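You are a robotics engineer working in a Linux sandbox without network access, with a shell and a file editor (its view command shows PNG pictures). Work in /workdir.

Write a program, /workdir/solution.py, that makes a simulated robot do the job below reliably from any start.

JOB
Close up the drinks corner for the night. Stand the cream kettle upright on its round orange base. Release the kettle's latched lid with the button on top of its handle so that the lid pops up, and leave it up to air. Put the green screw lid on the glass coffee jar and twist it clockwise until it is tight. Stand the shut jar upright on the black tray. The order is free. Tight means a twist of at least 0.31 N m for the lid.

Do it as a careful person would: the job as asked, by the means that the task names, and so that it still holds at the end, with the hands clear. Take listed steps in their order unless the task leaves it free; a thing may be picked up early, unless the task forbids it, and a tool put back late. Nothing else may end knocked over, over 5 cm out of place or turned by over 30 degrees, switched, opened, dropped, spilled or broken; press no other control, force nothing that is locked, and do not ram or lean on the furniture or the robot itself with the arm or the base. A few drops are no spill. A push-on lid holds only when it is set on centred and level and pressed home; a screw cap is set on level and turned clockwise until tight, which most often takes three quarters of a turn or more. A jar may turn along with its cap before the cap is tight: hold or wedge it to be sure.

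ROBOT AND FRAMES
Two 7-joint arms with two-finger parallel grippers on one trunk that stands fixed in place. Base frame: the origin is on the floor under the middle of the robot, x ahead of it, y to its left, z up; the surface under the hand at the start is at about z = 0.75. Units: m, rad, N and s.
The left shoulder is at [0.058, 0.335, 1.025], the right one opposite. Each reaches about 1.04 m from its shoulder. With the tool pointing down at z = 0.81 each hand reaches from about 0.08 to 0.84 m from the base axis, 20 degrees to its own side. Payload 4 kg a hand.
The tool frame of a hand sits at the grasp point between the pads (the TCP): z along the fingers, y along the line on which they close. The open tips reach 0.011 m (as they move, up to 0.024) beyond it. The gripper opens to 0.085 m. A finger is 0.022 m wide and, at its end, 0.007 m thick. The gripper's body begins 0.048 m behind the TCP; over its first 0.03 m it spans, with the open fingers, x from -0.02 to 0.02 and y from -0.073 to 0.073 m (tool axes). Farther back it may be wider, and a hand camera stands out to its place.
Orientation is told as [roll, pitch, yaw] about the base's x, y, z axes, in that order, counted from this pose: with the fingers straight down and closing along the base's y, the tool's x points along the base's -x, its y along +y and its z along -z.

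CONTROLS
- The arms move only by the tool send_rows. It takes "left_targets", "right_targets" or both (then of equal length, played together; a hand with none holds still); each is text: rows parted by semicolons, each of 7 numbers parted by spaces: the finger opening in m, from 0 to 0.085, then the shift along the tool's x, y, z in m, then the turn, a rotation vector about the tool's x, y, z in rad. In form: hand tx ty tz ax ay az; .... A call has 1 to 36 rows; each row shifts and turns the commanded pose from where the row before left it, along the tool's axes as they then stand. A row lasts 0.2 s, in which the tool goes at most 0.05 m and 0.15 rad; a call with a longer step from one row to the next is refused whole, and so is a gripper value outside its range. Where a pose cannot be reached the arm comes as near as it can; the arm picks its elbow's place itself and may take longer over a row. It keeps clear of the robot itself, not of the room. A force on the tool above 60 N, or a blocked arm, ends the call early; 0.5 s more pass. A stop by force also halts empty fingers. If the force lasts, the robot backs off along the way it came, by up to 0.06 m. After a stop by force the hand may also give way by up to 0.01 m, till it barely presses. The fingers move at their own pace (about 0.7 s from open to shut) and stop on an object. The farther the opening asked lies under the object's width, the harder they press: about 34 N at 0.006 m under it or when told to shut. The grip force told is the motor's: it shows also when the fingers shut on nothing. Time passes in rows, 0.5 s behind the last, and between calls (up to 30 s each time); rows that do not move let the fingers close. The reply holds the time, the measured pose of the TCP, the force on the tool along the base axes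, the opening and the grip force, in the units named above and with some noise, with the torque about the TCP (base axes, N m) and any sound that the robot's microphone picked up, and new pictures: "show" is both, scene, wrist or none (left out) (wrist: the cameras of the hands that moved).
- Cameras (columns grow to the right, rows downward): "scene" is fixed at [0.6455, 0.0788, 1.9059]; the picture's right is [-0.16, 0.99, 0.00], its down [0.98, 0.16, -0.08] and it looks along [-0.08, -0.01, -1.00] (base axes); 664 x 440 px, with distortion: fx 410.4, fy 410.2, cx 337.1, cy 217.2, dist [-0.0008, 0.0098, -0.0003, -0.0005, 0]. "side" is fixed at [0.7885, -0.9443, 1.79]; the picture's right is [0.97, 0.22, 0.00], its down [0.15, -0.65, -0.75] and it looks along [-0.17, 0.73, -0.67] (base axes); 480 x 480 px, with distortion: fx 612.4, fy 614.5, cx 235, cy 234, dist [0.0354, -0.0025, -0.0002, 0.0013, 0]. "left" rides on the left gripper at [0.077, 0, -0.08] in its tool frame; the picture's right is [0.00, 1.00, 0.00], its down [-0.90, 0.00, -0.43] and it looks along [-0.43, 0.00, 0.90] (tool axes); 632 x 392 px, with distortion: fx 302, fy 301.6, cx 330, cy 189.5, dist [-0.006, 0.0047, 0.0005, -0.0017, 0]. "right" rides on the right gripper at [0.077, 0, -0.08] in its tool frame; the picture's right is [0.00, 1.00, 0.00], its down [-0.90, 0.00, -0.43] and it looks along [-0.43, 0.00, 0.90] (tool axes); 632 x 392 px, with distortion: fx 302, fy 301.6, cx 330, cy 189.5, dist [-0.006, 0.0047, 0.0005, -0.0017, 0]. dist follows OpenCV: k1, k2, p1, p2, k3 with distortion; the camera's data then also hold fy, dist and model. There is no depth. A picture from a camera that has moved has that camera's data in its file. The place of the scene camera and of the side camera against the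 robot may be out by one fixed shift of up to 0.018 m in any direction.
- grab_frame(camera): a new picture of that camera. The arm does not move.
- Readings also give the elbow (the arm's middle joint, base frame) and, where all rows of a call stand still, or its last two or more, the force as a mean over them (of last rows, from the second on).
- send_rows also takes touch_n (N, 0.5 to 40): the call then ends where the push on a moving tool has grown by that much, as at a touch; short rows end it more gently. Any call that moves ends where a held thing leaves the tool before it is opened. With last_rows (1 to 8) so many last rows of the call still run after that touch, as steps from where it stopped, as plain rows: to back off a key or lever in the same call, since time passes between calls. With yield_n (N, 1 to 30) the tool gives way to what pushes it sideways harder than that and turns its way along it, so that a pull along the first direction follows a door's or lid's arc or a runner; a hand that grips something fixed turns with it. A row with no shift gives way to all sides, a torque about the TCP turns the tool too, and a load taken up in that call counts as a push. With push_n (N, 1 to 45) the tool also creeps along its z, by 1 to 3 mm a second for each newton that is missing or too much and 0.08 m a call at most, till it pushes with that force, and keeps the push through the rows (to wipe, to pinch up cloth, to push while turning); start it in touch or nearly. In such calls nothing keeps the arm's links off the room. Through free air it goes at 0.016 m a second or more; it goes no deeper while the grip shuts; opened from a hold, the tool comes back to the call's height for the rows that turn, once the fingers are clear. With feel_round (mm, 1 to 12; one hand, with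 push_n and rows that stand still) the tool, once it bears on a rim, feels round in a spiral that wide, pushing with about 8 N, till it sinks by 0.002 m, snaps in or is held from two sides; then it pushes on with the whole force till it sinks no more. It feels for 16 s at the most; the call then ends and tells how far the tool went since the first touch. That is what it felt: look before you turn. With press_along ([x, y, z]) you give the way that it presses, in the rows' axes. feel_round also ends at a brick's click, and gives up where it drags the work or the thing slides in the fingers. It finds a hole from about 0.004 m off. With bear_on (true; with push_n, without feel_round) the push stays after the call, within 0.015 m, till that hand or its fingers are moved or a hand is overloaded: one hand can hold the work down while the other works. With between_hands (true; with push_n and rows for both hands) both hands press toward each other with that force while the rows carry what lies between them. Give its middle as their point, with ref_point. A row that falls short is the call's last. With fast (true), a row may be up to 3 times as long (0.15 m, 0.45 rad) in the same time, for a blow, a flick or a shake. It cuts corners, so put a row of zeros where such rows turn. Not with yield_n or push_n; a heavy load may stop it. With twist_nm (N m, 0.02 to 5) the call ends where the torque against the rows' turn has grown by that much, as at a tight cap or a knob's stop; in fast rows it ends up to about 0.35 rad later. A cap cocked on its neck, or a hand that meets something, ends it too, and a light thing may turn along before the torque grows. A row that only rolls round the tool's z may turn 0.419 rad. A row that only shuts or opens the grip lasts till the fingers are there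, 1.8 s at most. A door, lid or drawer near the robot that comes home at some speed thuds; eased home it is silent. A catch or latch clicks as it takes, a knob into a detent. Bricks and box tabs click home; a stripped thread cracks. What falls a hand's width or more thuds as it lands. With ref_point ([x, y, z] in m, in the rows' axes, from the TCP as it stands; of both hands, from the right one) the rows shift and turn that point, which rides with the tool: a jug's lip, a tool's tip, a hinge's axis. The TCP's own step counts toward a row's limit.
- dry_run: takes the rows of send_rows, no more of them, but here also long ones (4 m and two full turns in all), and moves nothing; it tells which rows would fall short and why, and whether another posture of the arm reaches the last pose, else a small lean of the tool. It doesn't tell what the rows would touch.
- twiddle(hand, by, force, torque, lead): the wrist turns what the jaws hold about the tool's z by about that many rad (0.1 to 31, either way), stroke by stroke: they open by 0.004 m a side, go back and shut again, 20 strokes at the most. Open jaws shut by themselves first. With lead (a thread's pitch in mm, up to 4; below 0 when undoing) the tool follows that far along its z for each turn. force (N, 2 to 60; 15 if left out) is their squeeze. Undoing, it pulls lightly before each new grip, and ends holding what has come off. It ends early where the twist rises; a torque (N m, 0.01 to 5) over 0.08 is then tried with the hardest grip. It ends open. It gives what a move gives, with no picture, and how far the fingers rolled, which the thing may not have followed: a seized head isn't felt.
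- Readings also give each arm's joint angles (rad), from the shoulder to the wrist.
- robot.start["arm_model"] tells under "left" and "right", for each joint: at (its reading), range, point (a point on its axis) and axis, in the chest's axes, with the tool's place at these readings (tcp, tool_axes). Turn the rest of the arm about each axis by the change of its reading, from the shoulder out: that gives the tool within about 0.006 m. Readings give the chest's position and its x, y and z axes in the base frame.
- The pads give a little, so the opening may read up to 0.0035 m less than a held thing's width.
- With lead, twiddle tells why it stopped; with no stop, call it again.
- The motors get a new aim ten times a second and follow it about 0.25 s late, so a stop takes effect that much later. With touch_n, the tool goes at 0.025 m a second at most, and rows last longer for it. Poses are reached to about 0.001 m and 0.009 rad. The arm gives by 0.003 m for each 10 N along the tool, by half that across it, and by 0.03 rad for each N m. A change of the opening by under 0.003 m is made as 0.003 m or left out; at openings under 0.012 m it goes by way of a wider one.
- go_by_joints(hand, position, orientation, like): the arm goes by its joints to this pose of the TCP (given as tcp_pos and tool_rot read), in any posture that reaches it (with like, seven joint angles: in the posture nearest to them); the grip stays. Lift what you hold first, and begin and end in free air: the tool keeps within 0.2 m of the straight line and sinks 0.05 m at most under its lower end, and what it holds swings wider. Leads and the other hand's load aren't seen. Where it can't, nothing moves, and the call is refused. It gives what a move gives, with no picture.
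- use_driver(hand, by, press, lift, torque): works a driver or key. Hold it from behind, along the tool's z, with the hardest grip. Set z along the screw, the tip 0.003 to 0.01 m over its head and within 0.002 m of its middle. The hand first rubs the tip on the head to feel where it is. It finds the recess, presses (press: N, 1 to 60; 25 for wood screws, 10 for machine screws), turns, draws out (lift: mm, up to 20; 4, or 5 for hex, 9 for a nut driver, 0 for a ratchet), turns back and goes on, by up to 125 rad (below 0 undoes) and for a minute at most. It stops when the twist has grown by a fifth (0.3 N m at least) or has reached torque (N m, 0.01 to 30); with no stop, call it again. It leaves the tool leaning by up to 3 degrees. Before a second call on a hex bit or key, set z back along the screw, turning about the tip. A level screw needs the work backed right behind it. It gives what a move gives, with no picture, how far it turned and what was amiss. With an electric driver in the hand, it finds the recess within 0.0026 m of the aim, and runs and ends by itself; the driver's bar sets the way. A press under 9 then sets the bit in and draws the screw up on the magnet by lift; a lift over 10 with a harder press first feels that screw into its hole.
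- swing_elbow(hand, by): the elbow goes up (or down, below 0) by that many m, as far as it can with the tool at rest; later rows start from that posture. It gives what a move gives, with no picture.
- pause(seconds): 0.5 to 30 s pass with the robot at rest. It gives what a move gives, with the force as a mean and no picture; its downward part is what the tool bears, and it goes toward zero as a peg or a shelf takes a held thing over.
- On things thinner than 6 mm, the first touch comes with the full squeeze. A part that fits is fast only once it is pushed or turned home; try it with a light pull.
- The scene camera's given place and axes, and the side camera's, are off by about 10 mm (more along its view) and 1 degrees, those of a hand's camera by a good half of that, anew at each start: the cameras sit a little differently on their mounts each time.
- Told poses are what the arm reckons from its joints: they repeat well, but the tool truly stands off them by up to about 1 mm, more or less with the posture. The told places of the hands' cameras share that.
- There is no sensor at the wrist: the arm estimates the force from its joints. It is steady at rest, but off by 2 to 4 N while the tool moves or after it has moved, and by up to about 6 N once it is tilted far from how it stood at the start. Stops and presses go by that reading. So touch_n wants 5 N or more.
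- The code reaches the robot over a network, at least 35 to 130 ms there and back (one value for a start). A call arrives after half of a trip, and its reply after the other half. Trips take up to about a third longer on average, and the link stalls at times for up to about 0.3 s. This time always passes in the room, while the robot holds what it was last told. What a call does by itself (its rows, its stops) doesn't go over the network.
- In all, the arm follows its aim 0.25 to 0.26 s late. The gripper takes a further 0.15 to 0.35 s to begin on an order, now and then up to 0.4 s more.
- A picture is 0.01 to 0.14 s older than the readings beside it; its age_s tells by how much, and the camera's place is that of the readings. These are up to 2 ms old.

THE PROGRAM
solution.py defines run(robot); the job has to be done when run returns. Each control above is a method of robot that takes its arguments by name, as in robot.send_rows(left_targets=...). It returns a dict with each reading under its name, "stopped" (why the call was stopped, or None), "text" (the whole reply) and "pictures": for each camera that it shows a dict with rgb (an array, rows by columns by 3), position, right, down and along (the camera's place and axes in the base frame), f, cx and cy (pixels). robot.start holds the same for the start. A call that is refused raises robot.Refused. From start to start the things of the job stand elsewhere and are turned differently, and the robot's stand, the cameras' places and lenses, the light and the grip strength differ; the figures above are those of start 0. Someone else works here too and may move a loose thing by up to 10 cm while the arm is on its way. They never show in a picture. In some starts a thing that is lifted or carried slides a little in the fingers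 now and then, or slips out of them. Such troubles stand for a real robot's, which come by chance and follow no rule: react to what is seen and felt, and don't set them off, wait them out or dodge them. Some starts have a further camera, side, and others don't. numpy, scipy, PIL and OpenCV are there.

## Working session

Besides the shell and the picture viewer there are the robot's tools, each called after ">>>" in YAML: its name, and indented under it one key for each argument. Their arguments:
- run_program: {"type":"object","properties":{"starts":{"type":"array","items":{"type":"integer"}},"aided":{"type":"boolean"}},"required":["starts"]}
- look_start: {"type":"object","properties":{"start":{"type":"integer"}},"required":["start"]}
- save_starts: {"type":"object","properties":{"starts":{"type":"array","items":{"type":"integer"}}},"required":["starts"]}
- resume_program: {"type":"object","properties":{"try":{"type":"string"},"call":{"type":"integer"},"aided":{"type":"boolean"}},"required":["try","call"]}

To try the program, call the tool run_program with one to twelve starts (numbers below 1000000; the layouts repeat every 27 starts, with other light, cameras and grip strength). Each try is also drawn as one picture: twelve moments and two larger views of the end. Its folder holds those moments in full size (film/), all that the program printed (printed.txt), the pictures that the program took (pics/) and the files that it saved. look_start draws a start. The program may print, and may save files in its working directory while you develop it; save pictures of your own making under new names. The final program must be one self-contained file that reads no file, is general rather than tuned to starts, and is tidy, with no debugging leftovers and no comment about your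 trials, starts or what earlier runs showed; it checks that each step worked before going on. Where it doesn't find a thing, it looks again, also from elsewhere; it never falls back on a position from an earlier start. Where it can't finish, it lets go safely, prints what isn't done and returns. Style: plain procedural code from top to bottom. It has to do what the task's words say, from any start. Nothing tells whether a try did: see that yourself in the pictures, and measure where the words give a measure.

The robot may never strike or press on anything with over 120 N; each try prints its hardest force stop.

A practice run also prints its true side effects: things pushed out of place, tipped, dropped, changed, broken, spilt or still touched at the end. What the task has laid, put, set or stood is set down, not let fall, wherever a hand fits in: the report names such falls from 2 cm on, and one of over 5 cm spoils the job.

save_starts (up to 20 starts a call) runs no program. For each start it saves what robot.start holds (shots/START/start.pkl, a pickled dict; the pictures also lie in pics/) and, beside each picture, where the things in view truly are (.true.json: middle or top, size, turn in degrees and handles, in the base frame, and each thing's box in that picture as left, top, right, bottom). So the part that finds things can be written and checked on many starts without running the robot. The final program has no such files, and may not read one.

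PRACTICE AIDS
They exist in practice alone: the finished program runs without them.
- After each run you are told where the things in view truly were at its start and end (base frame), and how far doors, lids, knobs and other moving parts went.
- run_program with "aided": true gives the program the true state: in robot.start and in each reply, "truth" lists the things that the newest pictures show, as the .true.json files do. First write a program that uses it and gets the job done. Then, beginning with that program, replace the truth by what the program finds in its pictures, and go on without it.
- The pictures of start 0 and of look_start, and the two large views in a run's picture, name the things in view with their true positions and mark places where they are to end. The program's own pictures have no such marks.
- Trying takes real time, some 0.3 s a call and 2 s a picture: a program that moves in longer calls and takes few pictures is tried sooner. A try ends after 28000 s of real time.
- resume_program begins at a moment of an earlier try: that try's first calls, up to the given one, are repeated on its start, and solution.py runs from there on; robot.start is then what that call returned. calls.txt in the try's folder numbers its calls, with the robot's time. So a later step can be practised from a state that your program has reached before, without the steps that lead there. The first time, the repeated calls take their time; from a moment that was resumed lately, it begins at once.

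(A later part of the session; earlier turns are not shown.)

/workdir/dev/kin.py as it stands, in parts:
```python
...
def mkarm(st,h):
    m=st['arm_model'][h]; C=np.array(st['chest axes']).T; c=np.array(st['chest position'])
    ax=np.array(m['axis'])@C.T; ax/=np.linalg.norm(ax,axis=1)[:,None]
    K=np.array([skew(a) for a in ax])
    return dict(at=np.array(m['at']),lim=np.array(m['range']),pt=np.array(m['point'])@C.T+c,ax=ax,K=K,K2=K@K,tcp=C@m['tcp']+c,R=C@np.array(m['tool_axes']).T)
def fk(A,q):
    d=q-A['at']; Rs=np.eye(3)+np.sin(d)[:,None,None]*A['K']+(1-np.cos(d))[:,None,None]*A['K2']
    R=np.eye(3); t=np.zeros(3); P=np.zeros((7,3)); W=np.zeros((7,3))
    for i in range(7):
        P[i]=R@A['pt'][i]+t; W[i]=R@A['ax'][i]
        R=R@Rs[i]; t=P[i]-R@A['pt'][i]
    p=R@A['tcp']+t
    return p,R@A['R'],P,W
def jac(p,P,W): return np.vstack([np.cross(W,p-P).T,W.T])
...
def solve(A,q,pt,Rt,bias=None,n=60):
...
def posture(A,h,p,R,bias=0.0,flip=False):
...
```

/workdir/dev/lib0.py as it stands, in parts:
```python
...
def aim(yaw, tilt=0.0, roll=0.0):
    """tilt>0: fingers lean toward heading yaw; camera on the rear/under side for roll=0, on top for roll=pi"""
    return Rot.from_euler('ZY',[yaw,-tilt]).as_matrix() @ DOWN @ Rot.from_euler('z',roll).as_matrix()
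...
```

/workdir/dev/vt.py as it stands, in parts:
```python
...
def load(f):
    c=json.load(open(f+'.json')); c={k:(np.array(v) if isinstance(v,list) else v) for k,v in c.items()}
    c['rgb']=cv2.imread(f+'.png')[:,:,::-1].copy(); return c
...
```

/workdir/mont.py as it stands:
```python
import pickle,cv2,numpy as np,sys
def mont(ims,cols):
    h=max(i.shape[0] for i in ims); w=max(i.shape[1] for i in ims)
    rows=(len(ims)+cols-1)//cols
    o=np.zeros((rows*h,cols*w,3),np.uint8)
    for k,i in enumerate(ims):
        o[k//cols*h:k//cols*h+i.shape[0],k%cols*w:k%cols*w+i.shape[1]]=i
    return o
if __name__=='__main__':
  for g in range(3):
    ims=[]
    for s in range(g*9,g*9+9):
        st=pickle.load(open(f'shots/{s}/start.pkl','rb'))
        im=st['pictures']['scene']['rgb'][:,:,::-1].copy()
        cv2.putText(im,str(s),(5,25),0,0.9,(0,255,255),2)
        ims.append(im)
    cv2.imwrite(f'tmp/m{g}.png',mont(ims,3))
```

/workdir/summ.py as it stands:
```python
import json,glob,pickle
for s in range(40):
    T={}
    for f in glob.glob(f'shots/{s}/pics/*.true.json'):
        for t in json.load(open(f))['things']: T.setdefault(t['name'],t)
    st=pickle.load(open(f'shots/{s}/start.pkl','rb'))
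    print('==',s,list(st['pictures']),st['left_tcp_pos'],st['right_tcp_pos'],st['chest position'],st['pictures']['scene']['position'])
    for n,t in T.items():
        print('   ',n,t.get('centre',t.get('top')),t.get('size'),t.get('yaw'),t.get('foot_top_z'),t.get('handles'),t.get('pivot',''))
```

```bash
cd /workdir; cat dev/vt.py dev/show.py; ls -t dev/e*.py | head -3; cat $(ls -t dev/e*.py | head -1); cat runs/012*/printed.txt | tail -40
```

```text
import json,cv2,numpy as np,pickle
def load(f):
    c=json.load(open(f+'.json')); c={k:(np.array(v) if isinstance(v,list) else v) for k,v in c.items()}
    c['rgb']=cv2.imread(f+'.png')[:,:,::-1].copy(); return c
def proj(c,P):
    d=np.asarray(P,float)-c['position']; z=d@c['along']; x=d@c['right']/z; y=d@c['down']/z
    k1,k2,p1,p2,k3=c['dist']; r2=x*x+y*y; g=1+r2*(k1+r2*(k2+r2*k3))
    return np.stack([c['f']*(x*g+2*p1*x*y+p2*(r2+2*x*x))+c['cx'],c['fy']*(y*g+p1*(r2+2*y*y)+2*p2*x*y)+c['cy']],-1)
def rect(c,o,u,v,ur,vr,res=0.00025,grid=0.01,gam=0.6):
    a=np.arange(ur[0],ur[1],res); b=np.arange(vr[1],vr[0],-res)
    P=np.array(o)+a[None,:,None]*np.array(u)+b[:,None,None]*np.array(v)
    m=proj(c,P).astype(np.float32); im=cv2.remap(c['rgb'][:,:,::-1].copy(),m[...,0],m[...,1],cv2.INTER_CUBIC)
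    im=(255*(im/255.)**gam).astype(np.uint8)
    if grid:
        ov=im.copy()
        for x in np.arange(np.ceil(ur[0]/grid)*grid,ur[1],grid):
            i=int(round((x-ur[0])/res)); cv2.line(ov,(i,0),(i,len(b)),(255,255,0),1); cv2.putText(im,'%d'%round(x*1000),(i,10),0,0.35,(0,255,255),1)
        for y in np.arange(np.ceil(vr[0]/grid)*grid,vr[1],grid):
            i=int(round((vr[1]-y)/res)); cv2.line(ov,(0,i),(len(a),i),(255,255,0),1); cv2.putText(im,'%d'%round(y*1000),(0,i),0,0.35,(0,255,255),1)
        im=cv2.addWeighted(im,0.8,ov,0.2,0)
    return im
import sys,glob,cv2,numpy as np
sys.path.insert(0,'/workdir')
from mont import mont
d=sys.argv[1]; pat=sys.argv[2] if len(sys.argv)>2 else '*'; cols=int(sys.argv[3]) if len(sys.argv)>3 else 3
fs=sorted(f for p in pat.split(',') for f in glob.glob(f'{d}/pics/{p}.png'))
ims=[]
for f in fs:
    im=cv2.imread(f); im=(255*(im/255.)**0.75).astype(np.uint8); cv2.putText(im,f.split('/')[-1][:-4],(5,20),0,0.6,(0,255,255),2); ims.append(im)
cv2.imwrite('/workdir/tmp/v.png',mont(ims,cols)); print(len(fs))
dev/e7.py
dev/e6.py
dev/e5.py
def run(robot):
    begin(robot); S.grip['left']=0.0; brief('left')
    p,R=pose('left'); c=np.array([0.74,0.14,0.81]); B=np.array([0.933,0.252,0.766])
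    Rz=Rot.from_euler('z',-0.35).as_matrix()
    R1=Rz@R; p1=B+Rz@(p-c)+[0,0,0.03]; print('goal',p1)
    for s in (0.25,0.5,0.75,1):
        r=go('left',p+(p1-p)*s,Rot.from_euler('z',-0.35*s).as_matrix()@R,step=0.015,turn=0.04); print(r['left_joint angles'],r['text'].split('chest axes')[1][60:])
    r=go('left',p1+[0,0,0.02],R1,step=0.005); print(r['left_joint angles'],r['text'].split('chest axes')[1][60:])
    r=note(robot.pause(seconds=3)); brief('left')
 left t 25.9 p [0.7334, 0.0458, 0.909] r [-0.002, 0.777, -3.14] F [-1.7, 0.1, -14.8] M [-1.25, -0.34, -0.17] w 0.0152 33.9  
goal [0.89449917 0.16577422 0.895     ]
 left t 27.3 p [0.7737, 0.075, 0.9052] r [0.007, 0.775, 3.063] F [-1.2, 0.0, -14.5] M [-1.24, -0.15, 0.01] w 0.0152 34.1  
[0.351, 0.808, -0.159, 1.422, 1.162, 0.372, -1.333] 
 left t 29.7 p [0.8136, 0.1055, 0.8997] r [-0.009, 0.773, 2.96] F [-1.2, 0.9, -12.6] M [-1.4, 0.16, -0.1] w 0.0156 34.1  
[0.141, 0.885, -0.367, 1.328, 1.183, 0.375, -1.094] , 1.0]]
 left t 31.2 p [0.851, 0.1361, 0.8829] r [0.006, 0.756, 2.892] F [-1.9, -0.4, -10.9] M [-1.01, 0.05, -0.01] w 0.0147 33.5  
[-0.037, 1.014, -0.588, 1.192, 1.124, 0.424, -0.771] , 1.0]]
 left t 33.1 p [0.8904, 0.165, 0.8671] r [-0.007, 0.756, 2.78] F [-1.2, 1.6, -8.6] M [-0.4, -0.29, 0.05] w 0.0143 33.9 STOP stopped in row 4 (left hand): the arm was blocked; the commanded pose is now the measured one
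[-0.154, 1.166, -0.791, 1.014, 1.047, 0.494, -0.38] , 1.0]]
stops so far: 1
stopped in row 4 (left hand): the arm was blocked; the commanded pose is now the measured one
 left t 36.3 p [0.8885, 0.1646, 0.8709] r [0.028, 0.731, 2.812] F [0.2, -0.3, -10.5] M [-0.7, -0.08, -0.08] w 0.0147 33.5 STOP stopped in row 10 (left hand): the arm was blocked; the commanded pose is now the measured one
[-0.173, 1.187, -0.878, 0.984, 1.077, 0.569, -0.372] , 1.0]]
stops so far: 2
stopped in row 10 (left hand): the arm was blocked; the commanded pose is now the measured one
 left t 39.9 p [0.8889, 0.1653, 0.8718] r [0.035, 0.728, 2.82] F [0.1, -1.3, -8.5] M [-0.64, -0.13, -0.14] w 0.0147 33.4  
```

```bash
cd /workdir; cat > dev/grav.py <<'E'
import sys; sys.path.insert(0,'dev')
from kin import *
st=pickle.load(open('shots/0/start.pkl','rb'))
A=mkarm(st,'left')
print(np.round(A['pt'],3)); print(np.round(A['ax'],3)); print(A['lim'])
def torque(A,q,load=None,W=14.0):
    p,R,P,Wx=fk(A,q)
    sh,el,wr=P[1],P[3],P[5]
    u=(el-sh)/np.linalg.norm(el-sh); v=(wr-el)/np.linalg.norm(wr-el); z=R[:,2]
    ms=[(1,1.1636,sh+0.0996*u),(2,1.1636,sh+0.328*u),(3,0.9302,el+0.0755*v),(4,0.678,el+0.272*v),(5,0.678,wr+0.0455*z),(6,0.5,wr+0.136*z),(6,1.0,wr+0.215*z)]
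    if load is not None: ms.append((6,W/9.81,load))
    t=np.zeros(7)
    for j in range(7):
        for k,m,c in ms:
            if k>=j: t[j]+=Wx[j]@np.cross(c-P[j],[0,0,-9.81*m])
    return t
if __name__=='__main__':
  for q,F in (([0.351, 0.808, -0.159, 1.422, 1.162, 0.372, -1.333],14.5),([0.141, 0.885, -0.367, 1.328, 1.183, 0.375, -1.094],12.6),([-0.037, 1.014, -0.588, 1.192, 1.124, 0.424, -0.771],10.9),([-0.154, 1.166, -0.791, 1.014, 1.047, 0.494, -0.38],8.6),([-0.173, 1.187, -0.878, 0.984, 1.077, 0.569, -0.372],10.5)):
    q=np.array(q); p,R,P,W=fk(A,q)
    y=R[:,1]*np.sign(R[1,1]); c=p+0.09*y
    print(np.round(p,3),'el',np.round(P[3],3),np.round(torque(A,q),1),np.round(torque(A,q,c),1),np.round(torque(A,q,c,F),1))
E
python dev/grav.py; python summ.py | head -40
```

```text
[[0.06  0.33  0.896]
 [0.058 0.335 1.025]
 [0.07  0.348 1.234]
 [0.084 0.35  1.444]
 [0.282 0.285 1.449]
 [0.383 0.254 1.452]
 [0.383 0.254 1.284]]
[[ 0.     0.    -1.   ]
 [-0.464  0.886  0.   ]
 [ 0.074  0.039  0.997]
 [ 0.287  0.956 -0.058]
 [ 0.958 -0.286  0.022]
 [ 0.286  0.958 -0.   ]
 [ 0.    -0.    -1.   ]]
[[-3.05433  3.05433]
 [-2.19911  2.19911]
 [-3.05433  3.05433]
 [ 0.03491  2.53073]
 [-3.05433  3.05433]
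 [-2.04204  2.04204]
 [-3.05433  3.05433]]
[0.773 0.074 0.906] el [0.347 0.231 1.316] [ 0.  24.1  1.   9.3 -0.8  0.5  0. ] [ 0.  34.3  0.2 15.1 -2.7  0.4 -0.9] [ 0.  34.7  0.2 15.3 -2.8  0.4 -0.9]
[0.814 0.106 0.901] el [0.382 0.29  1.293] [ 0.  24.9  2.9  9.3 -0.7  1.  -0. ] [ 0.  35.8  3.3 15.4 -2.7  1.5 -0.9] [ 0.  34.8  3.3 14.8 -2.5  1.5 -0.8]
[0.851 0.137 0.882] el [0.415 0.349 1.25 ] [ 0.  25.9  4.9  8.8 -0.6  1.5 -0. ] [ 0.  37.3  6.7 14.7 -2.5  3.  -0.9] [ 0.  34.8  6.3 13.4 -2.1  2.7 -0.7]
[0.89  0.165 0.866] el [0.439 0.396 1.194] [ 0.  27.2  6.4  7.8 -0.4  2.  -0. ] [ 0.  38.9  9.3 13.1 -2.1  4.4 -0.9] [ 0.  34.4  8.1 11.1 -1.4  3.4 -0.5]
[0.889 0.165 0.871] el [0.441 0.404 1.187] [ 0.  27.2  6.8  7.3 -0.4  1.9 -0. ] [ 0.  38.9  9.9 12.2 -2.1  4.3 -0.8] [ 0.  35.9  9.1 11.  -1.6  3.7 -0.6]
== 0 ['scene', 'right', 'left', 'side'] [0.3831, 0.2539, 1.1423] [0.4462, -0.1119, 1.1248] [-0.0, -0.0001, 1.0246] [0.6455 0.0788 1.9059]
    electric kettle [0.74, 0.123, 0.824] [0.172, 0.124, 0.147] -90.0 [0.75, 0.897] [[0.74, 0.045, 0.838]] 
    kettle base [0.933, 0.252, 0.766] [0.124, 0.124] -9.0 None None 
    kettle lid [0.74, 0.14, 0.896] None None None [[0.734, 0.145, 0.901]] [0.74, 0.079, 0.898]
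    coffee jar [0.383, 0.208, 0.804] [0.065, 0.065, 0.108] 120.0 [0.75, 0.858] None 
    tea tray [0.479, -0.115, 0.755] [0.31, 0.212] 96.0 None None 
    desk light switch rocker [0.23, 0.484, 1.143] None None None [[0.23, 0.485, 1.123]] [0.23, 0.486, 1.143]
    leather tray [0.479, -0.115, 0.761] [0.322, 0.224, 0.022] 96.0 [0.75, 0.771] None 
    lid [0.52, 0.2, 0.763] [0.053, 0.053, 0.026] -90.0 [0.75, 0.776] None 
    kettle lid button [0.74, 0.067, 0.898] None None None [[0.74, 0.067, 0.9]] 
== 1 ['scene', 'right', 'left', 'side'] [0.3451, 0.304, 1.1935] [0.3728, -0.048, 1.1468] [-0.0, -0.0, 1.0248] [ 0.0428 -0.0138  1.4785]
    electric kettle [0.69, 0.123, 0.824] [0.172, 0.124, 0.147] -90.0 [0.75, 0.897] [[0.69, 0.045, 0.838]] 
    kettle base [0.887, 0.247, 0.766] [0.124, 0.124] -88.0 None None 
    kettle lid [0.69, 0.14, 0.896] None None None [[0.684, 0.145, 0.901]] [0.69, 0.079, 0.898]
    coffee jar [0.415, 0.286, 0.804] [0.065, 0.065, 0.108] -80.0 [0.75, 0.858] None 
    tea tray [0.423, -0.069, 0.755] [0.31, 0.212] 63.0 None None 
    desk light switch rocker [0.18, 0.485, 1.143] None None None [[0.18, 0.485, 1.123]] [0.18, 0.486, 1.143]
    leather tray [0.423, -0.069, 0.761] [0.322, 0.224, 0.022] 63.0 [0.75, 0.771] None 
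    kettle lid button [0.69, 0.067, 0.898] None None None [[0.69, 0.067, 0.9]] 
== 2 ['scene', 'right', 'left', 'side'] [0.3596, 0.2864, 1.1441] [0.4459, -0.1124, 1.0727] [0.0001, 0.0003, 1.0248] [0.9414 0.0164 1.8213]
    electric kettle [0.755, 0.231, 0.824] [0.172, 0.124, 0.147] 158.0 [0.75, 0.897] [[0.682, 0.26, 0.838]] 
    kettle base [0.967, 0.241, 0.766] [0.124, 0.124] 126.0 None None 
    kettle lid [0.77, 0.225, 0.896] None None None [[0.777, 0.229, 0.901]] [0.713, 0.248, 0.898]
    coffee jar [0.521, 0.105, 0.804] [0.065, 0.065, 0.108] 112.0 [0.75, 0.858] None 
    tea tray [0.53, -0.129, 0.755] [0.31, 0.212] -93.0 None None 
    desk light switch rocker [0.18, 0.534, 1.143] None None None [[0.18, 0.535, 1.123]] [0.18, 0.536, 1.143]
    leather tray [0.53, -0.129, 0.761] [0.322, 0.224, 0.022] -93.0 [0.75, 0.771] None 
    lid [0.47, 0.25, 0.763] [0.053, 0.053, 0.026] -90.0 [0.75, 0.776] None 
    kettle lid button [0.703, 0.252, 0.898] None None None [[0.703, 0.252, 0.9]] 
== 3 ['scene', 'right', 'left', 'side'] [0.409, 0.2103, 1.093] [0.4361, -0.1458, 1.0725] [-0.0002, 0.0, 1.0249] [0.3897 0.1173 1.8815]
    electric kettle [0.63, 0.089, 0.824] [0.172, 0.124, 0.147] 0.0 [0.75, 0.897] [[0.708, 0.089, 0.838]] 
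    kettle base [0.873, 0.234, 0.766] [0.124, 0.124] -147.0 None None 
    kettle lid [0.613, 0.089, 0.896] None None None [[0.608, 0.083, 0.901]] [0.674, 0.089, 0.898]
    coffee jar [0.358, 0.048, 0.804] [0.065, 0.065, 0.108] 59.0 [0.75, 0.858] None 
    tea tray [0.479, -0.198, 0.755] [0.31, 0.212] -8.0 None None 
    leather tray [0.479, -0.198, 0.761] [0.322, 0.224, 0.022] -8.0 [0.75, 0.771] None 
    lid [0.47, 0.2, 0.763] [0.053, 0.053, 0.026] -90.0 [0.75, 0.776] None 
    kettle lid button [0.686, 0.089, 0.898] None None None [[0.686, 0.089, 0.9]] 
    mobile phone [0.663, 0.329, 0.755] [0.076, 0.156, 0.01] -84.0 [0.75, 0.76] None 
    kettle switch [0.692, 0.089, 0.765] None None None [[0.703, 0.089, 0.769]] [0.667, 0.089, 0.765]Traceback (most recent call last):
  File "/workdir/summ.py", line 9, in <module>
    print('   ',n,t.get('centre',t.get('top')),t.get('size'),t.get('yaw'),t.get('foot_top_z'),t.get('handles'),t.get('pivot',''))
    ~~~~~^^^^^^^^^^^^^^^^^^^^^^^^^^^^^^^^^^^^^^^^^^^^^^^^^^^^^^^^^^^^^^^^^^^^^^^^^^^^^^^^^^^^^^^^^^^^^^^^^^^^^^^^^^^^^^^^^^^^^^^^
BrokenPipeError: [Errno 32] Broken pipe
```

```bash
cd /workdir; cat > dev/grav2.py <<'E'
import sys,json,glob; sys.path.insert(0,'dev')
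from grav import *
from lib0 import aim
def swivels(A,p,R,q0):
    q,e=solve(A,q0,p,R,None,40)
    if e>1e-3: return []
    out=[q]
    for sg in (1,-1):
        qq=q.copy(); prev=None
        for i in range(26):
            pp,RR,P,W=fk(A,qq); J=jac(pp,P,W); n=np.linalg.svd(J)[2][-1]
            if prev is None: n=n*sg*np.sign(n[2])
            elif n@prev<0: n=-n
            prev=n
            qq,e=solve(A,qq+0.15*n,p,R,None,3)
            if e>1e-3 or np.min(np.minimum(qq-A['lim'][:,0],A['lim'][:,1]-qq))<0.05: break
            out.append(qq)
    return out
if __name__=='__main__':
  bases=[]
  for s in range(27):
    T={}
    for f in glob.glob(f'shots/{s}/pics/*.true.json'):
        d=json.load(open(f))
        for t in (d['things'] if isinstance(d,dict) else d): T[t['name']]=t
    b=T.get('kettle base'); k=T.get('kettle lid'); ek=T.get('electric kettle')
    if b: bases.append((s,b.get('top',b.get('centre')))); print(s,bases[-1][1],round(np.hypot(bases[-1][1][0]-0.058,bases[-1][1][1]-0.335),3),k and k['centre'],k and round(np.hypot(k['centre'][0]-0.058,k['centre'][1]-0.335),3),ek and ek['yaw'])
  pickle.dump(bases,open('tmp/bases.pkl','wb'))
E
python dev/grav2.py | tail -27
```

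```text
0 [0.933, 0.252, 0.766] 0.879 [0.74, 0.14, 0.896] 0.709 -90.0
1 [0.887, 0.247, 0.766] 0.834 [0.69, 0.14, 0.896] 0.661 -90.0
2 [0.967, 0.241, 0.766] 0.914 [0.77, 0.225, 0.896] 0.72 158.0
3 [0.873, 0.234, 0.766] 0.821 [0.613, 0.089, 0.896] 0.607 0.0
4 [0.912, 0.405, 0.766] 0.857 [0.624, 0.14, 0.896] 0.599 28.0
5 [0.912, 0.405, 0.766] 0.857 [0.617, 0.128, 0.896] 0.596 25.0
6 [0.862, 0.405, 0.766] 0.807 [0.72, 0.177, 0.896] 0.681 -175.0
7 [0.862, 0.405, 0.766] 0.807 [0.648, 0.163, 0.896] 0.615 173.0
8 [0.912, 0.405, 0.766] 0.857 [0.631, 0.151, 0.896] 0.602 -26.0
9 [0.934, 0.216, 0.766] 0.884 [0.675, 0.125, 0.896] 0.652 81.0
10 [0.926, 0.226, 0.766] 0.875 [0.676, 0.181, 0.896] 0.637 -69.0
11 [0.862, 0.455, 0.766] 0.813 [0.598, 0.15, 0.896] 0.571 179.0
12 [0.923, 0.268, 0.766] 0.868 [0.722, 0.132, 0.896] 0.694 -86.0
13 [0.862, 0.455, 0.766] 0.813 [0.663, 0.224, 0.896] 0.615 170.0
14 [0.912, 0.455, 0.766] 0.862 [0.69, 0.19, 0.896] 0.648 -90.0
15 [0.912, 0.405, 0.766] 0.857 [0.69, 0.14, 0.896] 0.661 -90.0
16 [0.919, 0.24, 0.766] 0.866 [0.667, 0.147, 0.896] 0.637 101.0
17 [0.844, 0.181, 0.766] 0.801 [0.596, 0.152, 0.896] 0.568 80.0
18 [0.912, 0.405, 0.766] 0.857 [0.676, 0.187, 0.896] 0.635 -162.0
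19 [0.912, 0.405, 0.766] 0.857 [0.681, 0.168, 0.896] 0.645 -97.0
20 [0.912, 0.405, 0.766] 0.857 [0.881, 0.198, 0.896] 0.834 -177.0
21 [0.912, 0.455, 0.766] 0.862 [0.655, 0.158, 0.896] 0.623 67.0
22 [0.81, 0.229, 0.766] 0.759 [0.616, 0.183, 0.896] 0.578 -89.0
23 [0.862, 0.405, 0.766] 0.807 [0.715, 0.177, 0.896] 0.676 176.0
24 [0.975, 0.221, 0.766] 0.924 [0.65, 0.156, 0.896] 0.618 -86.0
25 [0.907, 0.256, 0.766] 0.853 [0.74, 0.19, 0.896] 0.697 -90.0
26 [0.918, 0.216, 0.766] 0.868 [0.651, 0.129, 0.896] 0.628 85.0
```

```bash
cd /workdir; cat > dev/grav3.py <<'E'
import sys; sys.path.insert(0,'dev')
from grav2 import *
def dirv(a): return np.array([np.cos(a),np.sin(a),0])
for B in ([0.975,0.221],[0.912,0.455],[0.912,0.405],[0.933,0.252]):
  print('BASE',B)
  for tilt in (35,45,55):
    for hd in (-40,-20,0,20,40,60):
      line=''
      for side in (1,-1):
        R=aim(np.radians(hd),np.radians(tilt),np.pi); phi=np.radians(hd-90*side)
        c=np.array([*B,0.766+0.02]); p=c+0.0955*dirv(phi)+[0,0,0.092]-0.009*R[:,2]
        q0,e,m=posture(A,'left',p,R)
        qs=swivels(A,p,R,q0); best=None
        for q in qs:
            P=fk(A,q)[2]
            if P[3][1]>0.40 or P[3][2]<0.88 : continue
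            t=torque(A,q,c+[0,0,0.06])
            if best is None or abs(t[1])<best[0]: best=(abs(t[1]),q,P[3],P[5],t)
        line+=' | '+('%.1f t3 %.0f el %s wr %s q %s'%(best[0],best[4][2],np.round(best[2],2),np.round(best[3],2),np.round(best[1],1)) if best else 'none')
      print(tilt,hd,line)
E
time python dev/grav3.py | sed 's/  */ /g' | grep -v 'none | none' | cut -c1-230 | tail -n +18
```

```text
 [ 0.03491 2.53073]
 [-3.05433 3.05433]
 [-2.04204 2.04204]
 [-3.05433 3.05433]]
BASE [0.975, 0.221]
35 -40 | 43.0 t3 6 el [0.47 0.35 1.11] wr [0.77 0.27 1.14] q [-0. 1.4 -1.1 0.3 0.8 1.1 0.5] | none
35 -20 | 43.6 t3 -4 el [0.46 0.22 1.1 ] wr [0.77 0.19 1.14] q [ 0.3 1.4 1.5 0.2 -1.6 1.1 0.3] | none
35 20 | none | 42.8 t3 -6 el [0.46 0.22 1.1 ] wr [0.77 0.25 1.14] q [ 0.3 1.4 1.5 0.4 -1.3 1.1 -0.3]
45 -40 | 41.1 t3 9 el [0.45 0.4 1.17] wr [0.74 0.29 1.1 ] q [-0.2 1.2 -0.8 0.7 0.3 0.7 0.6] | none
45 -20 | 40.9 t3 -11 el [0.43 0.13 1.09] wr [0.73 0.21 1.1 ] q [ 0.5 1.4 1.5 0.8 -1.9 1. 0.7] | none
45 0 | 42.9 t3 -9 el [0.44 0.15 1.07] wr [0.75 0.13 1.1 ] q [ 0.5 1.4 1.6 0.4 -1.4 0.9 -0.1] | 42.0 t3 -9 el [0.46 0.2 1.08] wr [0.75 0.32 1.1 ] q [ 0.3 1.4 1.5 0.7 -1.8 0.9 0.5]
45 20 | none | 40.1 t3 -13 el [0.43 0.14 1.08] wr [0.73 0.23 1.1 ] q [ 0.5 1.4 1.6 0.8 -1.4 0.9 -0.1]
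45 40 | none | 40.7 t3 -12 el [0.43 0.13 1.08] wr [0.74 0.15 1.1 ] q [ 0.5 1.4 1.5 0.6 -1. 1.1 -0.8]
55 -40 | 40.2 t3 -11 el [0.44 0.16 1.05] wr [0.71 0.32 1.06] q [ 0.5 1.5 1.6 1. -2.4 1.3 1.3] | none
55 -20 | 39.0 t3 -15 el [0.41 0.1 1.04] wr [0.7 0.22 1.06] q [ 0.6 1.5 1.6 1. -2.3 1. 1. ] | 43.1 t3 6 el [0.46 0.4 1.14] wr [0.76 0.4 1.06] q [-0.2 1.3 -0.3 0.6 -0.4 0.5 0.9]
55 0 | 40.2 t3 -14 el [0.4 0.09 1.05] wr [0.71 0.13 1.06] q [ 0.6 1.5 1.6 0.8 -1.7 0.7 0.2] | 40.0 t3 -13 el [0.44 0.16 1.06] wr [0.71 0.32 1.06] q [ 0.4 1.5 1.5 1. -2.1 0.8 0.8]
55 20 | none | 38.0 t3 -16 el [0.41 0.1 1.05] wr [0.7 0.22 1.06] q [ 0.6 1.5 1.6 1. -1.6 0.7 0.1]
55 40 | none | 38.7 t3 -15 el [0.4 0.09 1.04] wr [0.71 0.13 1.06] q [ 0.6 1.5 1.6 0.8 -1. 0.9 -0.8]
BASE [0.912, 0.455]
35 -40 | 39.6 t3 -8 el [0.47 0.3 1.12] wr [0.71 0.5 1.14] q [ 0.1 1.3 1.4 0.8 -1.9 1.5 1.4] | none
35 -20 | 38.4 t3 -11 el [0.46 0.24 1.12] wr [0.71 0.43 1.14] q [ 0.3 1.3 1.5 0.9 -1.8 1.3 1.1] | none
35 0 | 38.8 t3 -12 el [0.45 0.21 1.11] wr [0.73 0.36 1.14] q [ 0.3 1.3 1.5 0.8 -1.7 1.1 0.6] | 41.9 t3 -4 el [0.47 0.38 1.12] wr [0.73 0.55 1.14] q [-0.1 1.3 1.3 0.5 -1.6 1.2 0.7]
35 20 | 41.3 t3 -9 el [0.47 0.25 1.1 ] wr [0.77 0.3 1.14] q [ 0.2 1.4 1.5 0.4 -1.3 1.1 -0.2] | 39.2 t3 -11 el [0.47 0.28 1.12] wr [0.71 0.48 1.14] q [ 0.1 1.3 1.5 0.9 -1.5 1.1 0.4]
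35 40 | none | 37.6 t3 -13 el [0.46 0.23 1.12] wr [0.71 0.41 1.14] q [ 0.3 1.3 1.5 0.9 -1.3 1. -0.1]
35 60 | none | 37.9 t3 -13 el [0.46 0.21 1.11] wr [0.74 0.34 1.14] q [ 0.3 1.4 1.5 0.8 -1. 1.2 -0.6]
45 -40 | 38.7 t3 -9 el [0.47 0.29 1.11] wr [0.68 0.53 1.1 ] q [ 0.1 1.4 1.4 1. -2.1 1.6 1.6] | none
45 -20 | 36.8 t3 -13 el [0.46 0.21 1.11] wr [0.67 0.44 1.1 ] q [ 0.3 1.4 1.5 1.2 -2.1 1.3 1.3] | none
45 0 | 36.3 t3 -15 el [0.44 0.16 1.1 ] wr [0.69 0.36 1.1 ] q [ 0.4 1.4 1.5 1.1 -1.9 1. 0.8] | 40.0 t3 -9 el [0.48 0.32 1.09] wr [0.69 0.55 1.1 ] q [ 0.1 1.4 1.5 0.9 -2. 1.1 1. ]
45 20 | 38.2 t3 -15 el [0.44 0.17 1.08] wr [0.73 0.29 1.1 ] q [ 0.4 1.4 1.6 0.8 -1.5 0.9 0.1] | 36.9 t3 -14 el [0.46 0.23 1.1 ] wr [0.67 0.47 1.1 ] q [ 0.3 1.4 1.5 1.1 -1.8 0.9 0.7]
45 40 | none | 35.2 t3 -16 el [0.44 0.17 1.09] wr [0.68 0.38 1.1 ] q [ 0.4 1.4 1.5 1.2 -1.4 0.8 0.1]
45 60 | none | 35.8 t3 -16 el [0.44 0.16 1.08] wr [0.72 0.31 1.1 ] q [ 0.4 1.4 1.6 0.9 -1. 1. -0.7]
55 -40 | 38.2 t3 -10 el [0.48 0.29 1.06] wr [0.65 0.55 1.06] q [ 0.1 1.5 1.5 1.1 -2.4 1.7 1.6] | none
55 -20 | 35.7 t3 -15 el [0.46 0.19 1.05] wr [0.63 0.45 1.06] q [ 0.4 1.5 1.6 1.3 -2.4 1.4 1.4] | none
55 0 | 34.6 t3 -17 el [0.43 0.13 1.05] wr [0.65 0.36 1.06] q [ 0.5 1.5 1.6 1.3 -2.3 1. 1. ] | 38.6 t3 -12 el [0.48 0.29 1.05] wr [0.65 0.55 1.06] q [ 0.1 1.5 1.6 1.1 -2.4 1.1 1.2]
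55 20 | 35.9 t3 -17 el [0.42 0.13 1.08] wr [0.7 0.28 1.06] q [ 0.5 1.4 1.5 1.1 -1.6 0.6 0.3] | 35.2 t3 -16 el [0.46 0.2 1.06] wr [0.63 0.46 1.06] q [ 0.4 1.5 1.6 1.3 -2.2 0.9 0.9]
55 40 | 40.9 t3 -11 el [0.46 0.2 1.04] wr [0.77 0.21 1.06] q [ 0.3 1.5 1.7 0.4 -1. 0.9 -0.9] | 33.8 t3 -16 el [0.43 0.16 1.15] wr [0.65 0.36 1.06] q [ 0.5 1.3 1.2 1.3 -1.3 0.4 0.1]
55 60 | none | 34.2 t3 -18 el [0.43 0.12 1.05] wr [0.7 0.28 1.06] q [ 0.5 1.5 1.6 1.1 -0.9 0.8 -0.8]
BASE [0.912, 0.405]
35 -40 | 38.9 t3 -9 el [0.46 0.26 1.13] wr [0.71 0.45 1.14] q [ 0.2 1.3 1.4 0.9 -1.9 1.5 1.4] | none
35 -20 | 37.9 t3 -12 el [0.45 0.2 1.13] wr [0.71 0.38 1.14] q [ 0.3 1.3 1.4 1. -1.8 1.3 1. ] | none
35 0 | 38.5 t3 -12 el [0.44 0.18 1.12] wr [0.73 0.31 1.14] q [ 0.4 1.3 1.5 0.8 -1.6 1.1 0.5] | 41.0 t3 -7 el [0.47 0.32 1.12] wr [0.73 0.5 1.14] q [ 0. 1.3 1.4 0.7 -1.6 1.2 0.7]
35 20 | 41.4 t3 -8 el [0.46 0.23 1.1 ] wr [0.77 0.25 1.14] q [ 0.3 1.4 1.5 0.3 -1.3 1.1 -0.3] | 38.4 t3 -12 el [0.46 0.24 1.12] wr [0.71 0.43 1.14] q [ 0.3 1.3 1.5 0.9 -1.6 1.1 0.4]
35 40 | none | 37.0 t3 -14 el [0.45 0.19 1.12] wr [0.71 0.36 1.14] q [ 0.4 1.3 1.5 0.9 -1.2 1. -0.1]
35 60 | none | 37.6 t3 -13 el [0.45 0.18 1.1 ] wr [0.74 0.29 1.14] q [ 0.4 1.4 1.5 0.8 -1. 1.2 -0.7]
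45 -40 | 38.0 t3 -11 el [0.47 0.24 1.1 ] wr [0.68 0.48 1.1 ] q [ 0.2 1.4 1.5 1.1 -2.2 1.6 1.5] | none
45 -20 | 36.2 t3 -14 el [0.44 0.17 1.09] wr [0.67 0.39 1.1 ] q [ 0.4 1.4 1.6 1.2 -2.1 1.3 1.2] | 42.5 t3 -2 el [0.47 0.4 1.08] wr [0.73 0.57 1.1 ] q [-0.1 1.4 1.5 0.4 -2.1 1.2 1. ]
45 0 | 36.0 t3 -16 el [0.43 0.13 1.09] wr [0.69 0.31 1.1 ] q [ 0.5 1.4 1.5 1.1 -1.9 1. 0.7] | 39.1 t3 -11 el [0.47 0.27 1.1 ] wr [0.69 0.5 1.1 ] q [ 0.2 1.4 1.5 1. -2. 1.1 1. ]
45 20 | 38.3 t3 -14 el [0.43 0.14 1.07] wr [0.73 0.24 1.1 ] q [ 0.5 1.4 1.6 0.8 -1.5 0.9 -0.1] | 36.1 t3 -15 el [0.45 0.19 1.1 ] wr [0.67 0.42 1.1 ] q [ 0.4 1.4 1.5 1.2 -1.8 0.9 0.6]
45 40 | none | 34.7 t3 -17 el [0.43 0.14 1.09] wr [0.68 0.33 1.1 ] q [ 0.5 1.4 1.6 1.2 -1.4 0.9 -0. ]
45 60 | none | 35.7 t3 -16 el [0.43 0.14 1.09] wr [0.72 0.26 1.1 ] q [ 0.5 1.4 1.5 0.9 -0.9 1. -0.8]
55 -40 | 37.4 t3 -11 el [0.47 0.24 1.07] wr [0.65 0.5 1.06] q [ 0.2 1.5 1.5 1.2 -2.4 1.6 1.6] | none
55 -20 | 35.5 t3 -13 el [0.43 0.18 1.15] wr [0.63 0.4 1.06] q [ 0.4 1.2 1.2 1.4 -2.2 1.1 1.6] | 41.5 t3 -6 el [0.48 0.36 1.05] wr [0.7 0.58 1.06] q [-0. 1.5 1.6 0.8 -2.4 1.3 1.3]
55 0 | 34.2 t3 -18 el [0.41 0.1 1.05] wr [0.65 0.31 1.06] q [ 0.6 1.5 1.6 1.3 -2.2 0.9 0.9] | 37.6 t3 -13 el [0.47 0.24 1.06] wr [0.65 0.5 1.06] q [ 0.2 1.5 1.6 1.2 -2.3 1.1 1.2]
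55 20 | 35.9 t3 -17 el [0.41 0.1 1.04] wr [0.7 0.23 1.06] q [ 0.6 1.5 1.6 1. -1.6 0.7 0.1] | 37.8 t3 -3 el [0.41 0.33 1.26] wr [0.63 0.41 1.06] q [ 0. 1. 0.3 1.3 2.7 0.1 -3. ]
55 40 | 41.8 t3 -8 el [0.46 0.21 1.04] wr [0.77 0.16 1.06] q [ 0.3 1.5 1.8 0.2 -1. 1.1 -1. ] | 33.0 t3 -18 el [0.41 0.11 1.11] wr [0.65 0.31 1.06] q [ 0.6 1.3 1.4 1.3 -1.3 0.5 -0. ]
55 60 | none | 34.2 t3 -18 el [0.41 0.1 1.05] wr [0.7 0.23 1.06] q [ 0.6 1.5 1.6 1. -0.8 0.9 -0.9]
BASE [0.933, 0.252]
35 -40 | 39.8 t3 -9 el [0.44 0.18 1.12] wr [0.73 0.3 1.14] q [ 0.4 1.3 1.4 0.8 -1.8 1.4 1.1] | none
35 -20 | 39.7 t3 -11 el [0.43 0.14 1.12] wr [0.73 0.22 1.14] q [ 0.5 1.3 1.4 0.8 -1.7 1.2 0.7] | none
35 0 | 41.6 t3 -9 el [0.44 0.16 1.1 ] wr [0.75 0.16 1.14] q [ 0.4 1.4 1.5 0.4 -1.4 1.1 -0. ] | 41.1 t3 -8 el [0.46 0.23 1.11] wr [0.75 0.35 1.14] q [ 0.3 1.3 1.5 0.7 -1.6 1.1 0.4]
35 20 | none | 39.1 t3 -12 el [0.44 0.16 1.11] wr [0.73 0.28 1.14] q [ 0.4 1.4 1.5 0.8 -1.4 1.1 0. ]
35 40 | none | 38.8 t3 -12 el [0.43 0.14 1.11] wr [0.73 0.21 1.14] q [ 0.5 1.4 1.5 0.7 -1.1 1.2 -0.5]
35 60 | none | 41.3 t3 -7 el [0.45 0.19 1.09] wr [0.76 0.14 1.14] q [ 0.4 1.4 1.6 0.2 -1. 1.5 -1.2]
45 -40 | 38.4 t3 -12 el [0.44 0.15 1.1 ] wr [0.7 0.32 1.1 ] q [ 0.5 1.4 1.5 1. -2.1 1.4 1.3] | none
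45 -20 | 37.4 t3 -14 el [0.41 0.1 1.1 ] wr [0.69 0.24 1.1 ] q [ 0.6 1.4 1.5 1.1 -2. 1.1 1. ] | 42.0 t3 5 el [0.45 0.39 1.17] wr [0.75 0.42 1.1 ] q [-0.2 1.2 -0.1 0.6 -0.4 0.7 0.7]
45 0 | 38.5 t3 -14 el [0.4 0.09 1.08] wr [0.71 0.16 1.1 ] q [ 0.6 1.4 1.5 0.9 -1.6 0.9 0.3] | 38.9 t3 -12 el [0.44 0.18 1.1 ] wr [0.71 0.35 1.1 ] q [ 0.4 1.4 1.5 1. -1.9 1. 0.7]
45 20 | none | 36.7 t3 -15 el [0.41 0.11 1.09] wr [0.69 0.26 1.1 ] q [ 0.6 1.4 1.6 1.1 -1.6 0.9 0.2]
45 40 | none | 36.6 t3 -16 el [0.4 0.09 1.09] wr [0.7 0.18 1.1 ] q [ 0.6 1.4 1.5 0.9 -1. 0.9 -0.5]
45 60 | none | 39.6 t3 -11 el [0.43 0.13 1.07] wr [0.74 0.1 1.1 ] q [ 0.5 1.5 1.6 0.5 -0.9 1.4 -1.1]
55 -40 | 37.4 t3 -13 el [0.43 0.14 1.06] wr [0.67 0.35 1.06] q [ 0.5 1.5 1.5 1.2 -2.4 1.5 1.5] | none
55 -20 | 35.8 t3 -16 el [0.39 0.08 1.05] wr [0.66 0.25 1.06] q [ 0.7 1.5 1.6 1.3 -2.3 1.1 1.1] | 40.9 t3 -9 el [0.47 0.24 1.05] wr [0.72 0.43 1.06] q [ 0.2 1.5 1.6 0.9 -2.4 1.1 1.2]
55 0 | 36.3 t3 -17 el [0.38 0.05 1.05] wr [0.67 0.16 1.06] q [ 0.7 1.5 1.6 1.1 -1.9 0.7 0.5] | 37.2 t3 -14 el [0.44 0.14 1.05] wr [0.67 0.35 1.06] q [ 0.5 1.5 1.6 1.2 -2.2 1. 0.9]
55 20 | 40.2 t3 -13 el [0.41 0.09 1.05] wr [0.72 0.07 1.06] q [ 0.6 1.5 1.6 0.6 -1.1 0.8 -0.6] | 34.8 t3 -17 el [0.39 0.08 1.1 ] wr [0.66 0.25 1.06] q [ 0.7 1.4 1.4 1.3 -1.7 0.6 0.4]
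55 40 | none | 34.7 t3 -18 el [0.38 0.05 1.04] wr [0.67 0.16 1.06] q [ 0.7 1.5 1.6 1.1 -1.1 0.8 -0.5]
55 60 | none | 38.4 t3 -14 el [0.41 0.09 1.05] wr [0.72 0.07 1.06] q [ 0.6 1.5 1.6 0.6 -0.7 1.2 -1.2]
real	0m12.087s
user	0m11.737s
sys	0m0.070s
```

```bash
cd /workdir; sed -e 's/for tilt in (35,45,55)/for tilt in (60,70,80)/' -e 's/for B in .*/for B in ([0.975,0.221],[0.912,0.455]):/' -e 's/(-40,-20,0,20,40,60)/(-30,-15,0,15,30,45,60)/' dev/grav3.py > dev/grav4.py; python dev/grav4.py | sed 's/  */ /g' | grep -v 'none | none' | cut -c1-230 | tail -n +22; grep -i -A6 'side eff\|pushed' runs/010*/printed.txt | head; ls runs/010*
```

```text
BASE [0.975, 0.221]
60 -30 | 38.8 t3 -14 el [0.42 0.11 1.03] wr [0.69 0.28 1.04] q [ 0.6 1.5 1.6 1.1 -2.5 1.2 1.3] | 44.1 t3 6 el [0.47 0.4 1.06] wr [0.78 0.44 1.04] q [-0.2 1.5 -0. 0.2 -0.9 0.8 1.1]
60 -15 | 38.2 t3 -16 el [0.4 0.08 1.03] wr [0.68 0.2 1.04] q [ 0.7 1.5 1.6 1.1 -2.3 0.8 1. ] | 42.0 t3 -9 el [0.47 0.22 1.04] wr [0.73 0.38 1.04] q [ 0.3 1.5 1.6 0.9 -2.4 1. 1.1]
60 0 | 39.3 t3 -16 el [0.39 0.07 1.05] wr [0.7 0.13 1.04] q [ 0.7 1.5 1.5 0.9 -1.8 0.5 0.4] | 39.3 t3 -14 el [0.44 0.14 1.02] wr [0.7 0.32 1.04] q [ 0.5 1.6 1.7 1.1 -2.3 0.8 0.9]
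60 15 | 42.7 t3 -10 el [0.43 0.12 1.02] wr [0.73 0.06 1.04] q [ 0.5 1.6 1.7 0.3 -1.1 0.7 -0.7] | 37.4 t3 -16 el [0.41 0.09 1.03] wr [0.68 0.24 1.04] q [ 0.6 1.5 1.6 1.1 -1.9 0.6 0.4]
60 30 | none | 37.0 t3 -17 el [0.39 0.07 1.03] wr [0.69 0.17 1.04] q [ 0.7 1.5 1.6 1. -1.2 0.6 -0.4]
60 45 | none | 38.8 t3 -15 el [0.4 0.08 1.03] wr [0.71 0.09 1.04] q [ 0.7 1.5 1.6 0.7 -0.8 0.9 -1. ]
70 -30 | 37.9 t3 -15 el [0.41 0.11 0.97] wr [0.67 0.29 0.99] q [ 0.6 1.7 1.7 1.2 -2.9 1.2 1.4] | 43.7 t3 5 el [0.47 0.4 1.09] wr [0.76 0.45 0.99] q [-0.2 1.4 0.1 0.5 -1.5 0.7 1.7]
70 -15 | 36.9 t3 -17 el [0.38 0.06 0.98] wr [0.66 0.21 0.99] q [ 0.7 1.7 1.6 1.2 -2.7 0.8 1.2] | 41.0 t3 -11 el [0.46 0.2 0.99] wr [0.71 0.39 0.99] q [ 0.3 1.6 1.7 1. -2.8 1. 1.3]
70 0 | 41.0 t3 -8 el [0.41 0.15 1.16] wr [0.68 0.13 0.99] q [ 0.5 1.2 0.4 1. 2.4 0.2 -2.9] | 41.2 t3 2 el [0.44 0.33 1.2 ] wr [0.68 0.32 0.99] q [ 0. 1.1 -0. 1.2 3.1 0.4 -3.1]
70 15 | 40.9 t3 -14 el [0.4 0.08 0.99] wr [0.71 0.05 0.99] q [ 0.7 1.6 1.7 0.6 -0.9 0.5 -0.8] | 39.7 t3 -8 el [0.42 0.19 1.19] wr [0.66 0.24 0.99] q [ 0.4 1.2 0.5 1.2 2.4 0.3 -3. ]
70 30 | none | 35.8 t3 -18 el [0.37 0.05 1.02] wr [0.67 0.15 0.99] q [ 0.8 1.6 1.5 1.1 -1. 0.3 -0.6]
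70 45 | none | 37.8 t3 -17 el [0.38 0.06 0.99] wr [0.7 0.08 0.99] q [ 0.7 1.6 1.7 0.8 -0.6 0.8 -1.2]
80 -30 | 37.8 t3 -14 el [0.42 0.11 1.01] wr [0.66 0.3 0.93] q [ 0.6 1.6 1.4 1.3 -3. 1.2 1.7] | 43.6 t3 5 el [0.47 0.39 1.07] wr [0.75 0.46 0.93] q [-0.1 1.5 0.2 0.5 -2. 0.8 2. ]
80 -15 | 41.1 t3 -0 el [0.45 0.26 1.17] wr [0.65 0.21 0.93] q [ 0.2 1.2 0. 1.2 -3. 0.7 3.1] | 40.8 t3 -10 el [0.46 0.2 1.01] wr [0.7 0.39 0.93] q [ 0.3 1.6 1.3 1. -3. 0.9 1.7]
80 0 | 41.1 t3 10 el [0.48 0.36 1.03] wr [0.66 0.13 0.93] q [-0.1 1.6 -1.2 1. 3. 0.9 -1.8] | 41.2 t3 2 el [0.45 0.33 1.17] wr [0.66 0.32 0.93] q [ 0. 1.2 -0. 1.2 3.1 0.7 -3.1]
80 15 | 40.1 t3 -15 el [0.38 0.07 0.95] wr [0.7 0.05 0.93] q [ 0.7 1.7 1.7 0.6 -0.6 0.4 -1.2] | 40.1 t3 8 el [0.46 0.39 1.13] wr [0.65 0.23 0.93] q [-0.1 1.3 -0.6 1.2 2.7 1. -2.3]
80 30 | none | 35.0 t3 -19 el [0.36 0.04 0.96] wr [0.66 0.15 0.93] q [ 0.8 1.7 1.6 1.1 -0.6 0.2 -1.1]
80 45 | none | 37.3 t3 -17 el [0.37 0.06 0.95] wr [0.69 0.07 0.93] q [ 0.7 1.7 1.7 0.8 -0.4 0.8 -1.4]
BASE [0.912, 0.455]
60 -30 | 36.6 t3 -13 el [0.47 0.24 1.03] wr [0.63 0.51 1.04] q [ 0.3 1.6 1.6 1.3 -2.6 1.6 1.5] | none
60 -15 | 34.8 t3 -16 el [0.45 0.17 1.02] wr [0.62 0.43 1.04] q [ 0.4 1.6 1.6 1.4 -2.6 1.3 1.3] | 41.1 t3 -7 el [0.48 0.37 1.03] wr [0.67 0.62 1.04] q [-0.1 1.5 1.6 0.9 -2.6 1.3 1.3]
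60 0 | 33.9 t3 -18 el [0.43 0.12 1.03] wr [0.64 0.36 1.04] q [ 0.5 1.5 1.6 1.4 -2.4 1. 1.1] | 38.1 t3 -12 el [0.48 0.28 1.03] wr [0.64 0.55 1.04] q [ 0.1 1.5 1.6 1.2 -2.5 1.1 1.2]
60 15 | 38.0 t3 -8 el [0.42 0.23 1.22] wr [0.67 0.29 1.04] q [ 0.3 1.1 0.5 1.2 2.5 0.1 -3. ] | none
60 30 | 36.8 t3 -17 el [0.43 0.12 1.02] wr [0.72 0.23 1.04] q [ 0.5 1.6 1.6 0.9 -1.4 0.6 -0.3] | 37.0 t3 -7 el [0.42 0.3 1.25] wr [0.63 0.4 1.04] q [ 0.1 1. 0.4 1.4 2.5 0.2 -3. ]
60 45 | none | 32.9 t3 -18 el [0.42 0.13 1.11] wr [0.65 0.33 1.04] q [ 0.5 1.3 1.3 1.3 -1.1 0.3 -0.2]
60 60 | none | 33.5 t3 -19 el [0.42 0.11 1.03] wr [0.69 0.26 1.04] q [ 0.6 1.5 1.6 1.1 -0.9 0.8 -0.8]
70 -30 | 36.1 t3 -12 el [0.47 0.24 0.96] wr [0.61 0.52 0.99] q [ 0.2 1.7 1.7 1.4 -3. 1.7 1.5] | none
70 -15 | 34.0 t3 -16 el [0.44 0.17 0.96] wr [0.6 0.44 0.99] q [ 0.4 1.7 1.7 1.5 -2.9 1.4 1.4] | 40.5 t3 -8 el [0.48 0.36 0.98] wr [0.65 0.62 0.99] q [-0. 1.7 1.7 1. -2.9 1.3 1.4]
70 0 | 38.2 t3 -0 el [0.42 0.36 1.24] wr [0.61 0.36 0.99] q [-0.1 1. 0. 1.5 -3. 0.6 3.1] | 37.2 t3 -13 el [0.47 0.27 0.96] wr [0.61 0.55 0.99] q [ 0.2 1.7 1.7 1.3 -2.9 1.2 1.3]
70 15 | 38.3 t3 -7 el [0.43 0.25 1.21] wr [0.65 0.29 0.99] q [ 0.2 1.1 0.3 1.3 2.6 0.4 -3. ] | none
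70 30 | 35.6 t3 -18 el [0.41 0.1 1.03] wr [0.7 0.22 0.99] q [ 0.6 1.5 1.4 1. -1. 0.3 -0.5] | 37.4 t3 -4 el [0.42 0.33 1.24] wr [0.61 0.39 0.99] q [ 0. 1. 0.2 1.5 2.5 0.6 -2.9]
70 45 | 40.6 t3 -12 el [0.45 0.18 0.99] wr [0.77 0.18 0.99] q [ 0.4 1.6 1.8 0.4 -0.7 0.9 -1.3] | 31.1 t3 -20 el [0.41 0.09 0.98] wr [0.63 0.31 0.99] q [ 0.6 1.7 1.6 1.4 -1.6 0.4 -0.1]
70 60 | none | 32.5 t3 -20 el [0.4 0.09 0.99] wr [0.68 0.24 0.99] q [ 0.6 1.6 1.6 1.1 -0.7 0.7 -1. ]
80 -30 | 38.3 t3 -2 el [0.45 0.38 1.17] wr [0.59 0.53 0.93] q [-0.1 1.2 0.4 1.4 -2.3 1.3 2.4] | none
80 -15 | 34.3 t3 -15 el [0.45 0.17 1.03] wr [0.58 0.44 0.93] q [ 0.4 1.6 1.3 1.5 -3. 1.3 1.8] | 40.3 t3 -7 el [0.48 0.36 1. ] wr [0.63 0.63 0.93] q [-0.1 1.6 1.4 1. -2.9 1.3 1.7]
80 0 | 38.2 t3 -0 el [0.44 0.36 1.2 ] wr [0.6 0.36 0.93] q [-0.1 1.1 0. 1.5 -3.1 0.9 3.1] | 37.4 t3 -12 el [0.48 0.28 1.03] wr [0.6 0.55 0.93] q [ 0.1 1.5 1.2 1.3 -3. 1.1 1.8]
80 15 | 38.8 t3 -4 el [0.45 0.28 1.19] wr [0.63 0.28 0.93] q [ 0.1 1.2 0.1 1.3 2.7 0.8 -2.9] | none
80 30 | 34.5 t3 -19 el [0.4 0.1 0.93] wr [0.69 0.22 0.93] q [ 0.6 1.8 1.7 1. -1.2 0.2 -0.6] | 37.7 t3 -3 el [0.44 0.35 1.21] wr [0.59 0.38 0.93] q [-0. 1.1 0.1 1.5 2.6 0.9 -3. ]
80 45 | 39.9 t3 -13 el [0.44 0.17 0.96] wr [0.76 0.17 0.93] q [ 0.4 1.7 1.7 0.4 -0.4 0.8 -1.5] | 30.2 t3 -20 el [0.39 0.1 0.9 ] wr [0.62 0.3 0.93] q [ 0.7 1.9 1.8 1.4 -1.6 0.3 -0.2]
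80 60 | none | 31.9 t3 -19 el [0.39 0.09 0.93] wr [0.67 0.23 0.93] q [ 0.7 1.8 1.7 1.1 -0.6 0.6 -1.2]
calls.txt
film
film.png
log.pkl
pics
printed.txt
solution.py
```

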